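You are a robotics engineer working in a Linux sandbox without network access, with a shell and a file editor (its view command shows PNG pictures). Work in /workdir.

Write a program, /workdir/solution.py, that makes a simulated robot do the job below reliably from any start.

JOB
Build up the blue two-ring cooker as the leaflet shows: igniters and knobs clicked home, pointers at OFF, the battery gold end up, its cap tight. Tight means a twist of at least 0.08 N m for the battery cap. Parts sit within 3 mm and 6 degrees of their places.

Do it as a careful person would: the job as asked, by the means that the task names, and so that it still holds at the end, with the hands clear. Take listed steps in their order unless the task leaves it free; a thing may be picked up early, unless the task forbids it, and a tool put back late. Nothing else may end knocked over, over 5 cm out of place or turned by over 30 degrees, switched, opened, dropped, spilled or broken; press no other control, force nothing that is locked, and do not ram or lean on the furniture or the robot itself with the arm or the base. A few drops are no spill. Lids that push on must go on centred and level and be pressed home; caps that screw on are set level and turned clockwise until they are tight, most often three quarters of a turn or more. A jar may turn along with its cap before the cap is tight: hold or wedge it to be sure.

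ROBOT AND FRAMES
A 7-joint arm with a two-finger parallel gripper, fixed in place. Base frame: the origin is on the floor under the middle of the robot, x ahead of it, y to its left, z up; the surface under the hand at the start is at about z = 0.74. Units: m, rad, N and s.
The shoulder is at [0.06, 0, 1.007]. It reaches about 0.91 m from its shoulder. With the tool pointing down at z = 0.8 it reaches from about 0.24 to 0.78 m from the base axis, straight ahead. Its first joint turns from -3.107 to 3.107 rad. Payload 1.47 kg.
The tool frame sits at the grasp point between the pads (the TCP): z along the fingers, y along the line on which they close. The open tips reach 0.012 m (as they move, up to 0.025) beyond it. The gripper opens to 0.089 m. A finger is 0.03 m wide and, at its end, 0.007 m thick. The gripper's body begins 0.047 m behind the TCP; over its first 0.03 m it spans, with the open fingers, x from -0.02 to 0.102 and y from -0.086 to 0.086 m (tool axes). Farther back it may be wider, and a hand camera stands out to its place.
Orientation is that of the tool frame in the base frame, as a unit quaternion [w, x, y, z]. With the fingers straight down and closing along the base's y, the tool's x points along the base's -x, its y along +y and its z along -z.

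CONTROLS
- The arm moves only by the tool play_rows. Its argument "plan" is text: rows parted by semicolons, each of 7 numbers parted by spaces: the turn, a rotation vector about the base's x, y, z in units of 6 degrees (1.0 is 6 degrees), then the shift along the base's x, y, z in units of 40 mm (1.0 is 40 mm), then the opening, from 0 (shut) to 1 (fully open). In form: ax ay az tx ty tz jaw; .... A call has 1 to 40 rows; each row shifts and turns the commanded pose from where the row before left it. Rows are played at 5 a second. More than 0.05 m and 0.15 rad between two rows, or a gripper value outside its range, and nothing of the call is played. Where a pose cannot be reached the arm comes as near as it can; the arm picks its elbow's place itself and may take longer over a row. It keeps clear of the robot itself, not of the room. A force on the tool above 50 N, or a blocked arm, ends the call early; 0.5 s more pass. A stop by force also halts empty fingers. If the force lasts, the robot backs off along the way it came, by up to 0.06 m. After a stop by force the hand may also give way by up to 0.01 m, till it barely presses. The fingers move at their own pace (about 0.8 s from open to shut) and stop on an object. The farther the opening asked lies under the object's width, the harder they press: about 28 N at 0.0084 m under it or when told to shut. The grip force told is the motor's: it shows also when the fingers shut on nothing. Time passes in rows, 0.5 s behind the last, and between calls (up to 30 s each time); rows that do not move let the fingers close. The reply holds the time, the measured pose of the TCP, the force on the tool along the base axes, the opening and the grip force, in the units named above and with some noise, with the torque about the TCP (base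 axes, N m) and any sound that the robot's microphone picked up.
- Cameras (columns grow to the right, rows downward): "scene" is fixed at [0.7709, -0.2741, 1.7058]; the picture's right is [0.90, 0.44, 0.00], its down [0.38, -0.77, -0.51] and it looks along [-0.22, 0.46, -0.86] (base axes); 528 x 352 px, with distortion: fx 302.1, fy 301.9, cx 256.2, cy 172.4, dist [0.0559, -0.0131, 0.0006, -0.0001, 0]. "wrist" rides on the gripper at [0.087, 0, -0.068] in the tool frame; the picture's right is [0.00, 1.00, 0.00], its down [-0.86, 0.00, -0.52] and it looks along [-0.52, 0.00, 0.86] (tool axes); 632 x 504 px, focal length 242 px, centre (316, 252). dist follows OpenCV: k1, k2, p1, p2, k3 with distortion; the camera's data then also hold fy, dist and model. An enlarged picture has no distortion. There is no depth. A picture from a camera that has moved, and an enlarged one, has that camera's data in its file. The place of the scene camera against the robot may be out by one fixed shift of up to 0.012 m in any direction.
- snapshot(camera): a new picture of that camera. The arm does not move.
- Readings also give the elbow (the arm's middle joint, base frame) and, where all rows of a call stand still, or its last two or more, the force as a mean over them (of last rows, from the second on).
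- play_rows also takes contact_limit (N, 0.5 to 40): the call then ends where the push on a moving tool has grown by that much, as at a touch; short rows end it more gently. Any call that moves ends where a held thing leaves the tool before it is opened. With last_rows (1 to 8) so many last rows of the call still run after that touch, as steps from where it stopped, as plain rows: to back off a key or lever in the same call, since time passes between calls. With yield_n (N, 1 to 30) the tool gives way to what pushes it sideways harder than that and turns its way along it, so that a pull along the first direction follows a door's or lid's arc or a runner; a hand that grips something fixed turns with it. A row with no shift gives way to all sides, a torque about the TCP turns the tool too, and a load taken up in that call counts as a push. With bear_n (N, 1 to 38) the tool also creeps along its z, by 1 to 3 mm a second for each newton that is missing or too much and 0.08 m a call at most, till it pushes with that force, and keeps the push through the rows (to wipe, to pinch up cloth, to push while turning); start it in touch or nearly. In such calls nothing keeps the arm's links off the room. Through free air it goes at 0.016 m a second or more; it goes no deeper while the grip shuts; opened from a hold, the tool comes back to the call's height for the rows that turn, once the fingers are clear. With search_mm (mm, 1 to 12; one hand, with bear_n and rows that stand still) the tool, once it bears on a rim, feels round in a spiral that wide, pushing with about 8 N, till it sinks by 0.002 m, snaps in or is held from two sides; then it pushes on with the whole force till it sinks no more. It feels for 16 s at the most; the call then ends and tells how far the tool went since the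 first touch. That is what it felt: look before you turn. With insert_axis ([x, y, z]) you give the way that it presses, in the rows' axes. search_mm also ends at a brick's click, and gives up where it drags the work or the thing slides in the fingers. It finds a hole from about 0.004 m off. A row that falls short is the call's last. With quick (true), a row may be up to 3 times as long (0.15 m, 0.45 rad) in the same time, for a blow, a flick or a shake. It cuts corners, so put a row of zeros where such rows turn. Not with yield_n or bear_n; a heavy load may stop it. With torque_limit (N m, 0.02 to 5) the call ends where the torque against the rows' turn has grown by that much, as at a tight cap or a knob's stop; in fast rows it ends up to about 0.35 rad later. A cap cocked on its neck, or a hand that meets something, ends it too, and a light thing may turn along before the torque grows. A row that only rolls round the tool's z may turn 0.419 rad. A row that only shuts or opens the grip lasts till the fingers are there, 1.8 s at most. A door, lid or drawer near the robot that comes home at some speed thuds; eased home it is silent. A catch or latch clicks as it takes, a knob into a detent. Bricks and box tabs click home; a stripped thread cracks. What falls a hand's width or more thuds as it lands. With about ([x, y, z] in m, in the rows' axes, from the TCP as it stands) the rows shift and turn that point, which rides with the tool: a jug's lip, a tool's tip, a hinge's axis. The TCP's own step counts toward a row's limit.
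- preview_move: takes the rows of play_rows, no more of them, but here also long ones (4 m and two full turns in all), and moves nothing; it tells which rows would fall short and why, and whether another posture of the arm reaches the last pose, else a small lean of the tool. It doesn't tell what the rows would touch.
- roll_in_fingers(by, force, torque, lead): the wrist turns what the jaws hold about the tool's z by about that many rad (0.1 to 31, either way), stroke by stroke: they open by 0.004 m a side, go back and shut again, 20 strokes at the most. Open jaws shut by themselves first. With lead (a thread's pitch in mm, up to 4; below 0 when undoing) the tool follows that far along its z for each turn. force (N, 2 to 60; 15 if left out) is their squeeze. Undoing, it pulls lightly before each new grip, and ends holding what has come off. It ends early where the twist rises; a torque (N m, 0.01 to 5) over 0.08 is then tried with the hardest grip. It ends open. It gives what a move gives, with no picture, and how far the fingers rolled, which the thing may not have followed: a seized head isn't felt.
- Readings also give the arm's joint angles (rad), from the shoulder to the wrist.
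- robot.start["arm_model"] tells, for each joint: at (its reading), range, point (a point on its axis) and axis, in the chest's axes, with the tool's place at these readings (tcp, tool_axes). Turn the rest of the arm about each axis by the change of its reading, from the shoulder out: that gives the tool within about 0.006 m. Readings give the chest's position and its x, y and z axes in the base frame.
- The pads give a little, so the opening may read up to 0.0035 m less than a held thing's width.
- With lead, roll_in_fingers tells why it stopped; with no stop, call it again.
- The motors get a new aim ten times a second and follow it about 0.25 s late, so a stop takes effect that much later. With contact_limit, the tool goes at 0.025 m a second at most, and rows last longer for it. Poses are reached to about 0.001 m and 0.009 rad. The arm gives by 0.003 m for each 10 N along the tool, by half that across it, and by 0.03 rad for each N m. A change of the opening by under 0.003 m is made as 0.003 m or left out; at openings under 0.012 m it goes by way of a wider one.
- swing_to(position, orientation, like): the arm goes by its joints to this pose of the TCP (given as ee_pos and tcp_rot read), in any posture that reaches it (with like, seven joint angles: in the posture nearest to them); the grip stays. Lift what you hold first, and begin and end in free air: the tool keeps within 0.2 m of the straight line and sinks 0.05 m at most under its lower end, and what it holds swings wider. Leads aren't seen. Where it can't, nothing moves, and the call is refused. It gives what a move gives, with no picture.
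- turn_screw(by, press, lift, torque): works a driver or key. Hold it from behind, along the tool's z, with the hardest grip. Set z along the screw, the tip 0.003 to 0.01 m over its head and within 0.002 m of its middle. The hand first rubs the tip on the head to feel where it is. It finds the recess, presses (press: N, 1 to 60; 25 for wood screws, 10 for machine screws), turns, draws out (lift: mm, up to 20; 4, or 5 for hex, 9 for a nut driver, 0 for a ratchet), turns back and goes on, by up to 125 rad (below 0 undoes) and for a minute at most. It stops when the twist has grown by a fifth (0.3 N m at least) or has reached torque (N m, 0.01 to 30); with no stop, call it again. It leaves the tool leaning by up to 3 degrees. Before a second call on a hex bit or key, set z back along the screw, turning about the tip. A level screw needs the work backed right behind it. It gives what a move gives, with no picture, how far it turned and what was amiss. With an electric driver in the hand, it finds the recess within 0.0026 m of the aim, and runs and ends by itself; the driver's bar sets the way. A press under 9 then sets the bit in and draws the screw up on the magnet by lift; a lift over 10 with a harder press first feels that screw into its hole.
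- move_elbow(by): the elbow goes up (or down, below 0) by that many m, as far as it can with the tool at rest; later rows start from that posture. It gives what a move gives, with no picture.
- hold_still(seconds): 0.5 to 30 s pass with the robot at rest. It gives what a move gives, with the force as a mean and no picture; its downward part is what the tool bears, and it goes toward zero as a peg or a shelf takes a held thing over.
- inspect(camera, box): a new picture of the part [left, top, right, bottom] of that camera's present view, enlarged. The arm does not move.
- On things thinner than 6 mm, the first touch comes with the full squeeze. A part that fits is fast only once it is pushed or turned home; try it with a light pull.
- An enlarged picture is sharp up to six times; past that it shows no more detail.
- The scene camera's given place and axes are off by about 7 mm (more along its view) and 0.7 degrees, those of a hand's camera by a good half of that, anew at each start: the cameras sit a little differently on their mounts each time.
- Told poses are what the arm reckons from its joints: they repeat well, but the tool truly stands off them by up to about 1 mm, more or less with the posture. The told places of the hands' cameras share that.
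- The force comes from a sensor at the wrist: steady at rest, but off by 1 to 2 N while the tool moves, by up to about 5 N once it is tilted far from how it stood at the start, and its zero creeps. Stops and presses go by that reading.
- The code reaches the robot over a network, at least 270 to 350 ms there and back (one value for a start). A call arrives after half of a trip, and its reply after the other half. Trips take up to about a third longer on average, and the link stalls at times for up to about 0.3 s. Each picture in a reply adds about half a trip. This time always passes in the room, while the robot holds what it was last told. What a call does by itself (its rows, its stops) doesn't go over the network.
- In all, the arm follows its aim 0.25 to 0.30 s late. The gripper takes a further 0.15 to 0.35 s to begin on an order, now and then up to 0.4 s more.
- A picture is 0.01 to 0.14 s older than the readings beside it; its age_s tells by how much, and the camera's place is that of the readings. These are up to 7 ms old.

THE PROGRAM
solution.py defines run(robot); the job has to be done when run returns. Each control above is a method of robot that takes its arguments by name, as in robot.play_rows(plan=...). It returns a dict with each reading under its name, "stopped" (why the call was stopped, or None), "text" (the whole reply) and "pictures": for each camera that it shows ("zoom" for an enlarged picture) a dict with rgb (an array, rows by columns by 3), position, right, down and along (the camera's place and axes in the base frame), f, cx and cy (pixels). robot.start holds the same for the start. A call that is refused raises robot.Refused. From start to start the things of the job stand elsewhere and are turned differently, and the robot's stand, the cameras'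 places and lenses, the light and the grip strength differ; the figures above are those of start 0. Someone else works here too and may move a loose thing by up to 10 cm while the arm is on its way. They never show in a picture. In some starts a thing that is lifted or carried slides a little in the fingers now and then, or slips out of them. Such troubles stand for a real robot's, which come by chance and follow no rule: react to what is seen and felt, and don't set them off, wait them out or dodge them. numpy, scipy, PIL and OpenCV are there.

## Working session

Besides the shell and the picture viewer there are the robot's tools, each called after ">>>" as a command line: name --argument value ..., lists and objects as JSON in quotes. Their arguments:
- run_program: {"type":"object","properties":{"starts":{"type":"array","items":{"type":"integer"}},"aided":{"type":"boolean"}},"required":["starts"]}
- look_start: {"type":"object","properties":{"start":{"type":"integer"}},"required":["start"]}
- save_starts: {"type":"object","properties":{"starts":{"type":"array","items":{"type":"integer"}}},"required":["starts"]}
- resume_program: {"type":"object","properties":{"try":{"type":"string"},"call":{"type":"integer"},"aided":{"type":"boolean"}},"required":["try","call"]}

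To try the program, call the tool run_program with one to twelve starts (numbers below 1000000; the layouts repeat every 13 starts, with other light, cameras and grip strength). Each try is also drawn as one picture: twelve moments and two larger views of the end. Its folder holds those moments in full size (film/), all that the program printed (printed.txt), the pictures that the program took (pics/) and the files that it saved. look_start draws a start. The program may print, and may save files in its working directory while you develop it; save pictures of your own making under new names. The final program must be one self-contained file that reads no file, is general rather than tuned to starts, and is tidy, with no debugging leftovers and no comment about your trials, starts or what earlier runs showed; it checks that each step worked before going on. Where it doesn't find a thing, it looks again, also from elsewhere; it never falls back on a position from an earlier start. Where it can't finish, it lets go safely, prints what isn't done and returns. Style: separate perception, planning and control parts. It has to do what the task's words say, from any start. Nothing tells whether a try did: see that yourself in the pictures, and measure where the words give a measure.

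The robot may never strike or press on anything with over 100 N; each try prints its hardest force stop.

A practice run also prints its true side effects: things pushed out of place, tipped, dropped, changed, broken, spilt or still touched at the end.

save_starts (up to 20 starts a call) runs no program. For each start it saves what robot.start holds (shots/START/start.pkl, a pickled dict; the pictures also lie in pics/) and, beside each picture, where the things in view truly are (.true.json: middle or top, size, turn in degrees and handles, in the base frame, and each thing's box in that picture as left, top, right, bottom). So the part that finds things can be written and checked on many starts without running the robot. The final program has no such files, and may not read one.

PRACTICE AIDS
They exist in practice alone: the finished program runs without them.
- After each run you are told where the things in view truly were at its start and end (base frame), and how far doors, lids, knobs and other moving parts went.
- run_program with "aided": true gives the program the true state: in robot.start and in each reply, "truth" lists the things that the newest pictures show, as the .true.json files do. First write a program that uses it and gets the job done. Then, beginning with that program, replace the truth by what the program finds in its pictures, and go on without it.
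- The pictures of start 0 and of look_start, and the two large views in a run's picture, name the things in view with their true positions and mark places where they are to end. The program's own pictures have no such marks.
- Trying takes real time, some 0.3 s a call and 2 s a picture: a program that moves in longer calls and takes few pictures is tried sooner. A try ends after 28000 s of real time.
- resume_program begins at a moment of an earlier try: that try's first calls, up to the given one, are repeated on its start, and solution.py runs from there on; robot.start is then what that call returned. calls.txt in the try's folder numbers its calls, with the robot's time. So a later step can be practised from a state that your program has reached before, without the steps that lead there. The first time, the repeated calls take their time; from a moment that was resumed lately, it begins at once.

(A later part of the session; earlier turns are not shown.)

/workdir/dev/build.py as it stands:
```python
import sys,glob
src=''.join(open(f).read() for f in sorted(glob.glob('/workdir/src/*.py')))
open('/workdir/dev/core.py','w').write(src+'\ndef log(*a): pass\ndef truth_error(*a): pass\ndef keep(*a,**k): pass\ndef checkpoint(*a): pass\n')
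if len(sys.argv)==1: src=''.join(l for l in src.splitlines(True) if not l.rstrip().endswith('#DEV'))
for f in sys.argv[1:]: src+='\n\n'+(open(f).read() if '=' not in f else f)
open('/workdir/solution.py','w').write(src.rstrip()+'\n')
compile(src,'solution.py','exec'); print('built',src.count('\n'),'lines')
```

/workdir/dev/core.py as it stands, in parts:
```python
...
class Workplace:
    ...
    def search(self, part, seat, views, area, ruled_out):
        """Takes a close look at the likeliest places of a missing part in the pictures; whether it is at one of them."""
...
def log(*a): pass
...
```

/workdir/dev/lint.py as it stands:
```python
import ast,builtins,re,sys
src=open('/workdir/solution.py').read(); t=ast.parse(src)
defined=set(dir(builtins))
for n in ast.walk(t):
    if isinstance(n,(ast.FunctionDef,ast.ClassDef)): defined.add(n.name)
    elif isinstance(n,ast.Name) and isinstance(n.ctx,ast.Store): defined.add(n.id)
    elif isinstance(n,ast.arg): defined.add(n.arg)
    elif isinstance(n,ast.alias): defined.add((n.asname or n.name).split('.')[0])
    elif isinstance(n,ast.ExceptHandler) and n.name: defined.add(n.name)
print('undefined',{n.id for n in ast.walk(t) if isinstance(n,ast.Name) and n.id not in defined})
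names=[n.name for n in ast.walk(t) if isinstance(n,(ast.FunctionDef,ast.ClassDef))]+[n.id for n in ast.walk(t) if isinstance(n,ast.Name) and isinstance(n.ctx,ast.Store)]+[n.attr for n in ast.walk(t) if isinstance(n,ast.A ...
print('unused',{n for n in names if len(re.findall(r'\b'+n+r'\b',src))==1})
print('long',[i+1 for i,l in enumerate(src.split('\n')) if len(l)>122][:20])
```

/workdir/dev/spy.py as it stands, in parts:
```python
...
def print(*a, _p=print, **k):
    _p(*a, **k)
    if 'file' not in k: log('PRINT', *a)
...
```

```bash
cd /workdir && export OMP_NUM_THREADS=1 OPENBLAS_NUM_THREADS=1 && python3 dev/build.py && python3 dev/lint.py; cd dev && cat s3.py s2.py && (timeout 500 python3 s3.py 021,019 1.3,0.6 2>&1 | tail -30)
```

```text
built 2223 lines
undefined set()
unused {'run'}
long []
"""s3.py RUNS gains: igniter only; margin of the second true candidate over the best false one."""
from kept import *
from multiprocessing import Pool
from itertools import islice
def one(a):
    d,gain=a; R=Run(d); s0=R.states[0]; ns=[n for n in sorted(R.pics) if n<=s0['n']][-10:]; V=[R.view(n) for n in ns]; C=R.st['cooker']
    for v in V: v.rgb=np.clip(v.rgb*gain,0,255).astype(np.uint8)
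    T=np.unique(np.round([t['centre'] for n in ns for t in R.pics[n]['truth'] if t['name']=='spark igniter'],3),axis=0)
    terr=Terrain(C,[(KINDS[k].shape,f) for k,f,m,_ in s0['parts'] if not m and KINDS[k] is not IGNITER])
    err=lambda m:np.linalg.norm(T-IGNITER.middle(m.frame),axis=1).min()*1000
    g=find_parts(IGNITER,V,terr,SEARCH_OUTLINE,'cooker'); ms=list(islice(g,2))
    if max(map(err,ms))>10: print(d[-11:],gain,' '.join('%.2f/%.2f%s'%(m.edges,m.colours,'*' if err(m)<10 else '@%.0f,%.0f'%tuple(apply(inverse(C),IGNITER.middle(m.frame))[:2]*1000)) for m in ms+list(islice(g,4))),flush=True)
if __name__=='__main__':
    D=[d for p in sys.argv[1].split(',') for d in sorted(glob.glob('/workdir/runs/'+p+'*')) if os.path.exists(d+'/states.pkl')]
    A=[(d,float(g)) for g in sys.argv[2].split(',') for d in D]; Pool(2).map(one,A,1); print(len(A),'done')
"""s2.py RUNS gain [tint]: re-runs the survey on recorded pictures, made brighter or darker; prints the wrong picks."""
from kept import *
from multiprocessing import Pool
from itertools import islice
NAMES={'large crown': 'large burner crown', 'small crown': 'small burner crown', 'pan support': 'round pan support', 'battery': 'igniter battery', 'igniter': 'spark igniter', 'knob': 'control knob'}
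GAIN=np.array(sys.argv[2].split(','),float)
def one(d):
    R=Run(d); n0=R.states[0]['n']; ns=[n for n in sorted(R.pics) if n<=n0][-10:]; V=[R.view(n) for n in ns]; t0=time.time()
    for v in V: v.rgb=np.clip(v.rgb*GAIN,0,255).astype(np.uint8)
    truth=[t for n in ns for t in R.pics[n]['truth'] or []]
    site=Workplace.__new__(Workplace); site.cooker=R.st['cooker']; site.parts=[]; site.held=None; out=''
    for kind in KINDS:
        g=find_parts(kind,V,site.terrain(),SEARCH_OUTLINE,"cooker"); ms=list(islice(g,kind.count)); site.parts+=[Part(kind,m.frame) for m in ms]
        T=np.array([t['centre'] for t in truth if t['name']==NAMES.get(kind.name,kind.name)])
        err=lambda m:np.linalg.norm(T-kind.middle(m.frame),axis=1).min()*1000
        if len(ms)<kind.count or max(map(err,ms))>10:
            out+=f" | {kind.name} "+' '.join('%.2f/%.2f%s'%(m.edges,m.colours,'*' if err(m)<10 else '@%.0f,%.0f'%tuple(apply(inverse(site.cooker),kind.middle(m.frame))[:2]*1000)) for m in ms+list(islice(g,3)))
    print(d[-11:],'%.0fs'%(time.time()-t0),out,flush=True)
if __name__=='__main__':
    D=[d for p in sys.argv[1].split(',') for d in sorted(glob.glob('/workdir/runs/'+p+'*')) if os.path.exists(d+'/states.pkl')]
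    Pool(2).map(one,D,1)
021_start74 1.3 0.45/0.84* 0.32/1.00@258,306 0.19/0.92@210,-87 0.11/1.00@256,299 0.15/0.62@-380,161 0.15/0.81@-45,-87
021_start76 1.3 0.27/0.56* 0.31/0.86@316,221 0.29/0.50@420,34 0.24/1.00@413,214 0.26/0.53@393,-148 0.29/0.48@288,221
019_start58 1.3 0.32/0.58* 0.34/1.00@404,-87 0.17/0.47* 0.19/0.88@-413,-141 0.17/0.79@-167,-86 0.20/0.27@-370,187
021_start76 0.6 0.26/0.68* 0.31/0.74@316,221 0.29/0.69@284,221 0.26/1.00@413,214 0.22/0.46@393,-148 0.24/0.83@424,187
48 done
```

```bash
cd /workdir/dev && export OMP_NUM_THREADS=1 OPENBLAS_NUM_THREADS=1 && (timeout 560 python3 s2.py 021 1 2>&1 | tail -30); timeout 200 python3 mock.py 3 1 0.1 2>&1 | tail -5
```

```text
021_start65 41s 
021_start66 43s 
021_start67 41s 
021_start68 39s 
021_start69 42s 
021_start70 46s 
021_start71 40s 
021_start72 42s 
021_start73 41s 
021_start74 46s 
021_start76 48s 
021_start77 41s 
left mixing tube: it slipped out of the fingers
battery: it slipped out of the fingers
The cooker is built up.
3 calls 604 rounds [4, 3, 4, 3, 2, 2, 4, 4, 4, 4, 3, 3, 3, 3] 74s
```

```bash
cd /workdir && python3 dev/build.py dev/spy.py "LAST=6" && tail -5 solution.py
```

```text
built 2314 lines
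    site.stand_clear()
    log('cpu', time.process_time() - t0); pickle.dump((SPY.pics, KEPT), open('pics.pkl', 'wb'))


LAST=6
```

>>> run_program --starts '[76]' --aided true

```text
start 76: the program ran to its end; ended at 748 s after 353 calls; force stops 0; side effects: none; picture: runs/023_start76/film.png
truly, at the start (base frame, m): mixing tube middle [0.552, 0.065, 0.763], turned -61.0 degrees; large burner crown middle [0.312, 0.222, 0.756], turned 84.0 degrees; large burner cap middle [0.433, 0.12, 0.759], turned -90.0 degrees; round pan support middle [0.6, 0.198, 0.779], turned 146.0 degrees; mixing tube middle [0.491, -0.508, 0.763], turned -35.0 degrees; small burner crown middle [0.492, -0.611, 0.755], turned 141.0 degrees; small burner cap middle [0.429, -0.505, 0.759], turned 40.0 degrees; round pan support middle [0.637, -0.544, 0.777], turned 24.0 degrees; igniter battery middle [0.333, -0.152, 0.777], turned -144.0 degrees; spark igniter middle [0.376, 0.032, 0.756], turned 37.0 degrees; control knob middle [0.334, -0.001, 0.763], turned 109.0 degrees; spark igniter middle [0.397, -0.417, 0.756], turned -83.0 degrees; control knob middle [0.339, -0.363, 0.763], turned -93.0 degrees; battery cap middle [0.35, -0.23, 0.766], turned -90.0 degrees; two-ring cooker body middle [0.516, -0.17, 0.786], turned -90.0 degrees; birch plywood board middle [0.485, -0.17, 0.753], turned -90.0 degrees
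truly, at the end (base frame, m): mixing tube middle [0.543, -0.086, 0.82], turned 179.0 degrees; large burner crown middle [0.543, -0.086, 0.824], turned -7.0 degrees; large burner cap middle [0.433, 0.12, 0.759], turned -90.0 degrees; round pan support middle [0.6, 0.198, 0.779], turned 146.0 degrees; mixing tube middle [0.543, -0.254, 0.82], turned 13.0 degrees; small burner crown middle [0.543, -0.253, 0.824], turned -45.0 degrees; small burner cap middle [0.429, -0.505, 0.759], turned 40.0 degrees; round pan support middle [0.638, -0.544, 0.777], turned 24.0 degrees; igniter battery middle [0.333, -0.152, 0.777], turned -144.0 degrees; spark igniter middle [0.543, -0.123, 0.822], turned -101.0 degrees; control knob middle [0.334, -0.001, 0.763], turned 109.0 degrees; spark igniter middle [0.543, -0.223, 0.822], turned 71.0 degrees; control knob middle [0.339, -0.363, 0.763], turned -93.0 degrees; battery cap middle [0.35, -0.23, 0.766], turned -90.0 degrees; two-ring cooker body middle [0.516, -0.17, 0.786], turned -90.0 degrees; birch plywood board middle [0.485, -0.17, 0.753], turned -90.0 degrees
line 2291, in checkpoint
    if ix(step) >= LAST: raise Stuck('dev stop')
                         ^^^^^^^^^^^^^^^^^^^^^^^
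<run_path>.Stuck: dev stop
```

```bash
cd /workdir && cut -c1-190 runs/023_start76/log.txt | grep -v "^\[.*\] \(at grasp\|SOUND\)" | head -90
```

```text
[1] swing
[35] calibrated 11 33 [-4.4  3.3 -2. ] [ 421.9 -170.3  804.7]
[65] ===== 0 left igniter clock 129.2
[72] measure igniter e 0.49 c 0.60 moved [ 0.7 -0.2  1.1] <est-true [-0.1  0.1  1.5] tilt 90/90>
[72] move rest cost 6.7 w 9 tilt 0
[76] hover e 0.55 seen 0.92 shift [-0.  -0.1 -0. ] <est-true [-0.1  0.   1.5] tilt 90/90>
[80] gripped gap 8.8 of 9.1 [0.5 0.2 0. ]
[85] hold e 0.47 shift [-0.4 -0.5  0.1] turn [ 0.  -0.3  0.1] <est-true [-0.6 -0.4  1.4] tilt 90/90>
[89] set down [ 0.3 -0.1  0.1] [-0.2 -0.2  0.7]
[97] measure igniter e 0.50 c 0.75 moved [-0.3 -0.3 -0.2] <est-true [-0.8 -0.1  1.3] tilt 90/90>
[97] move seat cost 2.1 w 9 tilt 60
[101] hover e 0.52 seen 1.00 shift [-0.4  0.7 -0. ] <est-true [-1.1  0.6  1.3] tilt 90/90>
[105] gripped gap 8.8 of 9.1 [ 0.   0.3 -0.1]
[110] hold e 0.45 shift [-0.8 -1.  -0.9] turn [-0.5 -0.2  0.4] <est-true [ 0.9 -1.   0.9] tilt 1/0>
[110] fixture [-1.5  0.4  0. ]
[117] lowered [-0.1  1.2  8.3] lift 0.0 [-0.2  0.1  0.4]
[124]    pushed [-0.5 -0.6  6.8] 6.3
[125] eased in [ 1.1 -0.7  2.2] [-1.2  1.4  1.6]
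[133] measure igniter e 0.64 c 0.40 moved [-1.6  0.1 -0.8] <est-true [-0.  -0.3  0.1] tilt 0/0>
[133] misfit 0.9 1.4 0.1 [-0.9 -0.1  1.4]
[139] press touch True [ 0.6 -0.  -3.8] [-0.3  0.4  0.2]
[143]    pushed [-5.1  1.9 16.2] 1.5
[144] pressed [ 0.5  0.1 -5.1] [-1.   0.4  2.2] 1
[151] measure igniter e 0.65 c 0.40 moved [-0.1 -0.1 -1.6] <est-true [-0.1 -0.3  0.5] tilt 0/0>
[151] misfit 0.8 -0.2 0.2 [-0.9 -0.2 -0.2]
[151] ===== 1 right igniter clock 321.9
[157] measure igniter e 0.44 c 0.37 moved [-0.5  0.9  0.1] <est-true [ 0.6 -0.2  1. ] tilt 90/90>
[164] measure igniter e 0.50 c 0.53 moved [-0.7 -0.5  0.4] <est-true [-0.1 -0.7  1.4] tilt 90/90>
[164] move seat cost 3.9 w 9 tilt 52
[168] hover e 0.49 seen 1.00 shift [ 0.4  0.1 -0. ] <est-true [ 0.3 -0.6  1.4] tilt 90/90>
[172] gripped gap 8.8 of 9.1 [0.1 0.2 0.2]
[178] hold e 0.41 shift [-0.  -0.6  0.6] turn [-0.2 -0.1  0.2] <est-true [-0.8  0.2  0.5] tilt 0/0>
[178] fixture [-0.3 -0.8  0. ]
[186] lowered [0.7 0.8 6.7] lift 0.0 [-0.3  0.6  0.3]
[190]    pushed [-1.6  1.8  7.5] 0.7
[191] eased in [0.5 1.3 5.9] [ 1.4  1.9 -0.4]
[192]    felt None [-1.   2.5  7.9] ['chest position: [-0.0, -0.0001, 1.0072]', 'chest axes: [[1.0, 0.0, 0.0002], [0.0, 1.0, -0.0001], [-0.0002, 0.0001, 1.0]]']
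[195] felt in [0.6 1.2 1.4] [0.5 0.4 0.7]
[203] measure igniter e 0.56 c 0.40 moved [-0.2 -1.4  0.1] <est-true [-0.7 -1.1  0.1] tilt 1/0>
[203] misfit 0.4 1.4 1.3 [ 0.  -0.5  1.4]
[209] press touch True [-0.1 -0.8 -3.7] [0.3 0.2 0.4]
[213]    pushed [-4.7  2.  14.5] 1.4
[214] pressed [ 0.9 -0.2 -4.8] [0.1 0.1 0.4] 1
[221] measure igniter e 0.53 c 0.40 moved [ 0.5  0.1 -1. ] <est-true [-0.2 -0.9  1.2] tilt 0/0>
[221] misfit 0.4 0.5 0.1 [-0.3  0.1  0.5]
[221] ===== 2 left mixing tube clock 476.7
[227] measure mixing tube e 0.77 c 0.85 moved [0.7 0.3 1.9] <est-true [-0.5 -0.2  1.3] tilt 0/0>
[227] move seat cost 0.9 w 16 tilt 22
[232] hover e 0.81 seen 1.00 shift [-0.6  0.1 -0. ] <est-true [-1.  -0.2  1.3] tilt 0/0>
[236] gripped gap 16.0 of 16.1 [-0.5  0.1 -0.2]
[241] hold e 0.70 shift [-0.1 -0.7  0.2] turn [ 0.1  0.1 -0.1] <est-true [-0.4  0.8  0.7] tilt 1/1>
[241] fixture [-1.  -0.7  0. ]
[246] lowered [0.4 0.9 0.4] lift 0.0 [0.5 0.5 0.6]
[254] measure mixing tube e 0.75 c 0.68 moved [-0.3 -1.4 -0.2] <est-true [-0.6 -0.3  0.7] tilt 0/0>
[254] misfit 0.9 0.2 0.2 [-0.4 -0.8  0.2]
[254] ===== 3 right mixing tube clock 548.3
[260] measure mixing tube e 0.78 c 0.59 moved [-0.   0.2  0.2] <est-true [0.2 0.  0.9] tilt 0/0>
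[260] move seat cost 1.2 w 16 tilt 0
[264] hover e 0.76 seen 1.00 shift [ 0.1 -0.4 -0. ] <est-true [ 0.3 -0.3  0.9] tilt 0/0>
[268] gripped gap 15.6 of 16.1 [-0.3  0.  -0.2]
[273] hold e 0.68 shift [ 0.  -0.6  0.7] turn [-0.1  0.1  0. ] <est-true [-0.1 -0.7  0.5] tilt 0/0>
[273] fixture [-0.8  1.   0. ]
[279] lowered [ 0.1 -0.3  0.5] lift 0.0 [ 1.3 -0.5  2.8]
[287] measure mixing tube e 0.80 c 0.72 moved [-1.1  0.4 -0.4] <est-true [-0.4  0.   0.6] tilt 0/0>
[287] misfit 0.8 0.1 0.2 [-0.7  0.1  0.1]
[287] ===== 4 large crown clock 608.1
[293] measure large crown e 0.69 c 0.88 moved [ 0.1 -0.5  0.3] <est-true [-1.  -0.7  0.9] tilt 23/23>
[293] move seat cost 0.8 w 58 tilt 15
[297] hover e 0.65 seen 1.00 shift [-0.3  0.2 -0. ] <est-true [-1.3 -0.5  0.9] tilt 23/23>
[301] gripped gap 57.5 of 58.0 [0.4 0.4 0.1]
[306] hold e 0.57 shift [-0.1 -0.4 -0. ] turn [ 0.3  0.1 -0.1] <est-true [0.  0.2 1.1] tilt 0/0>
[306] fixture [-1.7 -0.3  0. ]
[311] lowered [ 0.4 -0.3  0.3] lift 0.0 [0.1 0.1 0.8]
[319] measure large crown e 0.60 c 0.40 moved [-1.  -0.9 -0.3] <est-true [-0.9 -0.2  0.6] tilt 1/0>
[319] misfit 1.2 0.1 0.5 [-0.5 -1.1  0.1]
[319] ===== 5 small crown clock 672.8
[325] measure small crown e 0.71 c 1.00 moved [-0.1  0.4 -0.3] <est-true [-0.2 -0.4  0.7] tilt 35/35>
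[325] move seat cost 0.7 w 44 tilt 10
[329] hover e 0.65 seen 1.00 shift [-0.3 -0.8  0. ] <est-true [-0.5 -1.2  0.7] tilt 35/35>
[333] gripped gap 43.5 of 44.0 [-0.2 -0.1 -0.1]
[338] hold e 0.66 shift [ 0.3 -0.4  0.3] turn [-0.3  0.2  0.3] <est-true [-0.   0.7  1.3] tilt 1/1>
[338] fixture [-2.8  0.8  0. ]
[343] lowered [-0.1 -0.7  0.3] lift 0.0 [ 0.1 -0.3  0.7]
[351] measure small crown e 0.61 c 0.40 moved [-0.7 -0.8  0.1] <est-true [-0.5 -0.5  1. ] tilt 0/0>
[351] misfit 1.2 0.5 0.2 [-1.2  0.   0.5]
[351] ===== 6 large burner cap clock 742.8
[351] Traceback (most recent call last):
  File "solution.py", line 2308, in run
    job.build(); print('BUILT')
    ~~~~~~~~~^^
```

```bash
cd /workdir && python3 - <<'E'
import re,glob,numpy as np,collections
D=collections.defaultdict(list)
for d in sorted(glob.glob('runs/017*')+glob.glob('runs/021*')+glob.glob('runs/023*')):
    step=None
    L=open(d+'/log.txt').read().split('\n')
    for i,l in enumerate(L):
        m=re.search(r'===== (\d+) (.*) clock',l)
        if m: step=m.group(2)
        m=re.search(r'fixture \[(.*)\]',l)
        if m:
            v=np.array(m.group(1).split(),float)[:2]
            mf=None
            for k in L[i+1:i+14]:
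                mm=re.search(r'misfit .*\[(.*)\]',k)
                if mm: mf=np.array(mm.group(1).split(),float)[:2];break
            D[step].append((d[5:],v,mf))
for s,V in D.items():
    A=np.array([v for _,v,_ in V]); n=np.linalg.norm(A,axis=1)
    print(s,len(A),'mean',A.mean(0).round(1),'sd',A.std(0).round(1),'max %.1f'%n.max(),[(d,v.tolist(),None if m is None else m.tolist()) for d,v,m in V if np.linalg.norm(v)>2.0])
E
```

```text
left igniter 24 mean [-0.5  0.1] sd [0.7 0.5] max 2.0 [('021_start74', [-2.0, 0.3], [-1.3, -0.5])]
right igniter 24 mean [ 0.2 -0.1] sd [0.4 0.4] max 1.1 []
left mixing tube 24 mean [-0.1 -0. ] sd [0.5 0.4] max 1.8 []
right mixing tube 24 mean [-0.1  0. ] sd [0.4 0.4] max 1.4 []
large crown 24 mean [-0.1  0. ] sd [0.4 0.3] max 1.7 []
small crown 24 mean [-0.2 -0. ] sd [0.6 0.4] max 2.9 [('023_start76', [-2.8, 0.8], [-1.2, 0.0])]
large burner cap 23 mean [0.2 0.2] sd [0.4 0.7] max 1.4 []
small burner cap 24 mean [-0.1  0.1] sd [0.7 0.6] max 2.1 [('021_start74', [-1.4, 1.5], [-2.2, 1.7])]
left pan support 23 mean [0.4 0.2] sd [0.7 0.8] max 2.0 []
right pan support 23 mean [0.2 0.1] sd [0.7 0.7] max 2.0 []
battery 23 mean [-0.1  0.1] sd [0.4 0.3] max 1.6 []
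battery cap 23 mean [-0.2  0.1] sd [0.4 0.3] max 1.8 []
left knob 23 mean [-0.1  0.1] sd [0.4 0.4] max 1.8 []
right knob 23 mean [-0.   0.1] sd [0.4 0.5] max 2.3 [('017_start33', [-1.5, -1.7], [-1.4, -1.7])]
```

```bash
cd /workdir && grep -n -A22 "small burner cap clock" runs/021_start74/log.txt | cut -c1-170; python3 - <<'E'
import re,glob,numpy as np,collections
D=collections.defaultdict(list)
for d in sorted(glob.glob('runs/017*')+glob.glob('runs/021*')+glob.glob('runs/023*')):
    step=None
    for l in open(d+'/log.txt').read().split('\n'):
        m=re.search(r'===== (\d+) (.*) clock',l)
        if m: step=m.group(2)
        m=re.search(r'misfit (\S+) (\S+) (\S+) ',l)
        if m: D[step].append((d[5:],*map(float,m.groups())))
for s,V in D.items():
    print(s,len(V),[v for v in V if v[1]>2.1 or abs(v[2])>2.3 or v[3]>3.5])
E
```

```text
134:[451] ===== 7 small burner cap clock 875.5
135-[457] measure small burner cap e 0.72 c 0.97 moved [-0.5  1.   0.9] <est-true [0.9 0.9 1.7] tilt 0/0>
136-[457] move seat cost 0.8 w 44 tilt 0
137-[461] hover e 0.76 shift [-0.3 -0.1 -0. ] <est-true [0.6 0.9 1.7] tilt 0/0>
138-[464] at grasp [0.5 0.3 0.6] [-0.1 -0.3 -0.5]
139-[465] gripped gap 43.5 of 44.0 [-0.1 -0.5 -0.6]
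140-[470] hold e 0.68 shift [-0.1 -0.5  0.4] turn [0.2 1.2 0. ] <est-true [1.7 0.4 1.8] tilt 1/0>
141-[470] fixture [-1.4  1.5  0. ]
142-[475] lowered [0.1 0.2 0.6] lift 0.4 [0.3 0.  1.4]
143-[483] measure small burner cap e 0.77 c 1.00 moved [-0.6  0.7 -0.5] <est-true [0.7 1.  1.3] tilt 0/0>
144-[483] misfit 2.9 0.0 0.1 [-2.2  1.7  0. ]
145-[483] move seat cost 1.1 w 44 tilt 0
146-[487] hover e 0.75 shift [ 0.2  0.1 -0. ] <est-true [0.9 1.1 1.3] tilt 0/0>
147-[490] at grasp [ 0.3 -0.4 -0.8] [-0.1  0.5  0.1]
148-[491] gripped gap 44.1 of 44.0 [ 0.5 -1.9  2.4]
149-[496] hold e 0.68 shift [ 0.  -0.5  0.2] turn [0.1 0.9 0. ] <est-true [1.7 0.3 0.8] tilt 1/0>
150-[496] fixture [-1.1  1.5  0. ]
151-[501] lowered [0.3 0.4 0.2] lift 0.0 [-0.2  0.2  3. ]
152-[509] measure small burner cap e 0.77 c 1.00 moved [-0.2 -0.1 -0.2] <est-true [0.5 1.3 1.2] tilt 0/0>
153-[509] misfit 2.2 -0.0 0.3 [-1.2  1.8 -0. ]
154-[509] ===== 8 left pan support clock 981.5
155-[515] measure pan support e 0.64 c 0.91 moved [-0.6  0.7  0.2] <est-true [-0.  -0.4  1.2] tilt 8/8>
156-[515] move seat cost 0.1 w 6 tilt 8
--
248:[774] ===== 7 small burner cap clock 1547.5
249-[780] measure small burner cap e 0.77 c 0.92 moved [ 0.2 -0.3  0.2] <est-true [ 0.7 -0.   1.5] tilt 0/0>
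250-[780] misfit 1.9 0.2 0.2 [-0.8  1.7  0.2]
251-[780] ===== 8 left pan support clock 1559.9
252-[786] measure pan support e 0.63 c 0.87 moved [0.3 0.2 0.1] <est-true [0.8 0.5 1.8] tilt 0/0>
253-[786] misfit 0.9 -0.6 0.2 [-0.7  0.6 -0.6]
254-[786] ===== 9 right pan support clock 1568.5
255-[792] measure pan support e 0.65 c 0.91 moved [0.1 0.1 0.5] <est-true [ 0.7 -0.2  1.8] tilt 0/0>
256-[792] misfit 1.8 -0.6 0.3 [-0.6  1.7 -0.6]
257-[792] PRINT BUILT
258-[794] cpu 218.07
left igniter 47 []
right igniter 47 []
left mixing tube 24 []
right mixing tube 24 []
large crown 26 []
small crown 25 []
large burner cap 46 []
small burner cap 48 [('021_start74', 2.9, 0.0, 0.1), ('021_start74', 2.2, -0.0, 0.3)]
left pan support 46 []
right pan support 46 []
battery 23 []
battery cap 23 []
left knob 46 []
right knob 46 []
```

```bash
cd /workdir && python3 dev/build.py && python3 dev/lint.py && grep -n "DEV\|truth\|log(\|keep(\|checkpoint\|open(" solution.py; mkdir -p dev/src_024 && cp src/* dev/src_024/ && cp solution.py dev/solution_024.py; md5sum solution.py
```

```text
built 2223 lines
undefined set()
unused {'run'}
long []
780:    smooth = cv2.GaussianBlur(np.log(image.astype(np.float32) + 45), (0, 0), 0.8)
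861:        levels, surroundings, ground = (np.log(each.astype(np.float32) + 20) for each in
83570ccef7cf0012033cd19913c40f1d  solution.py
```

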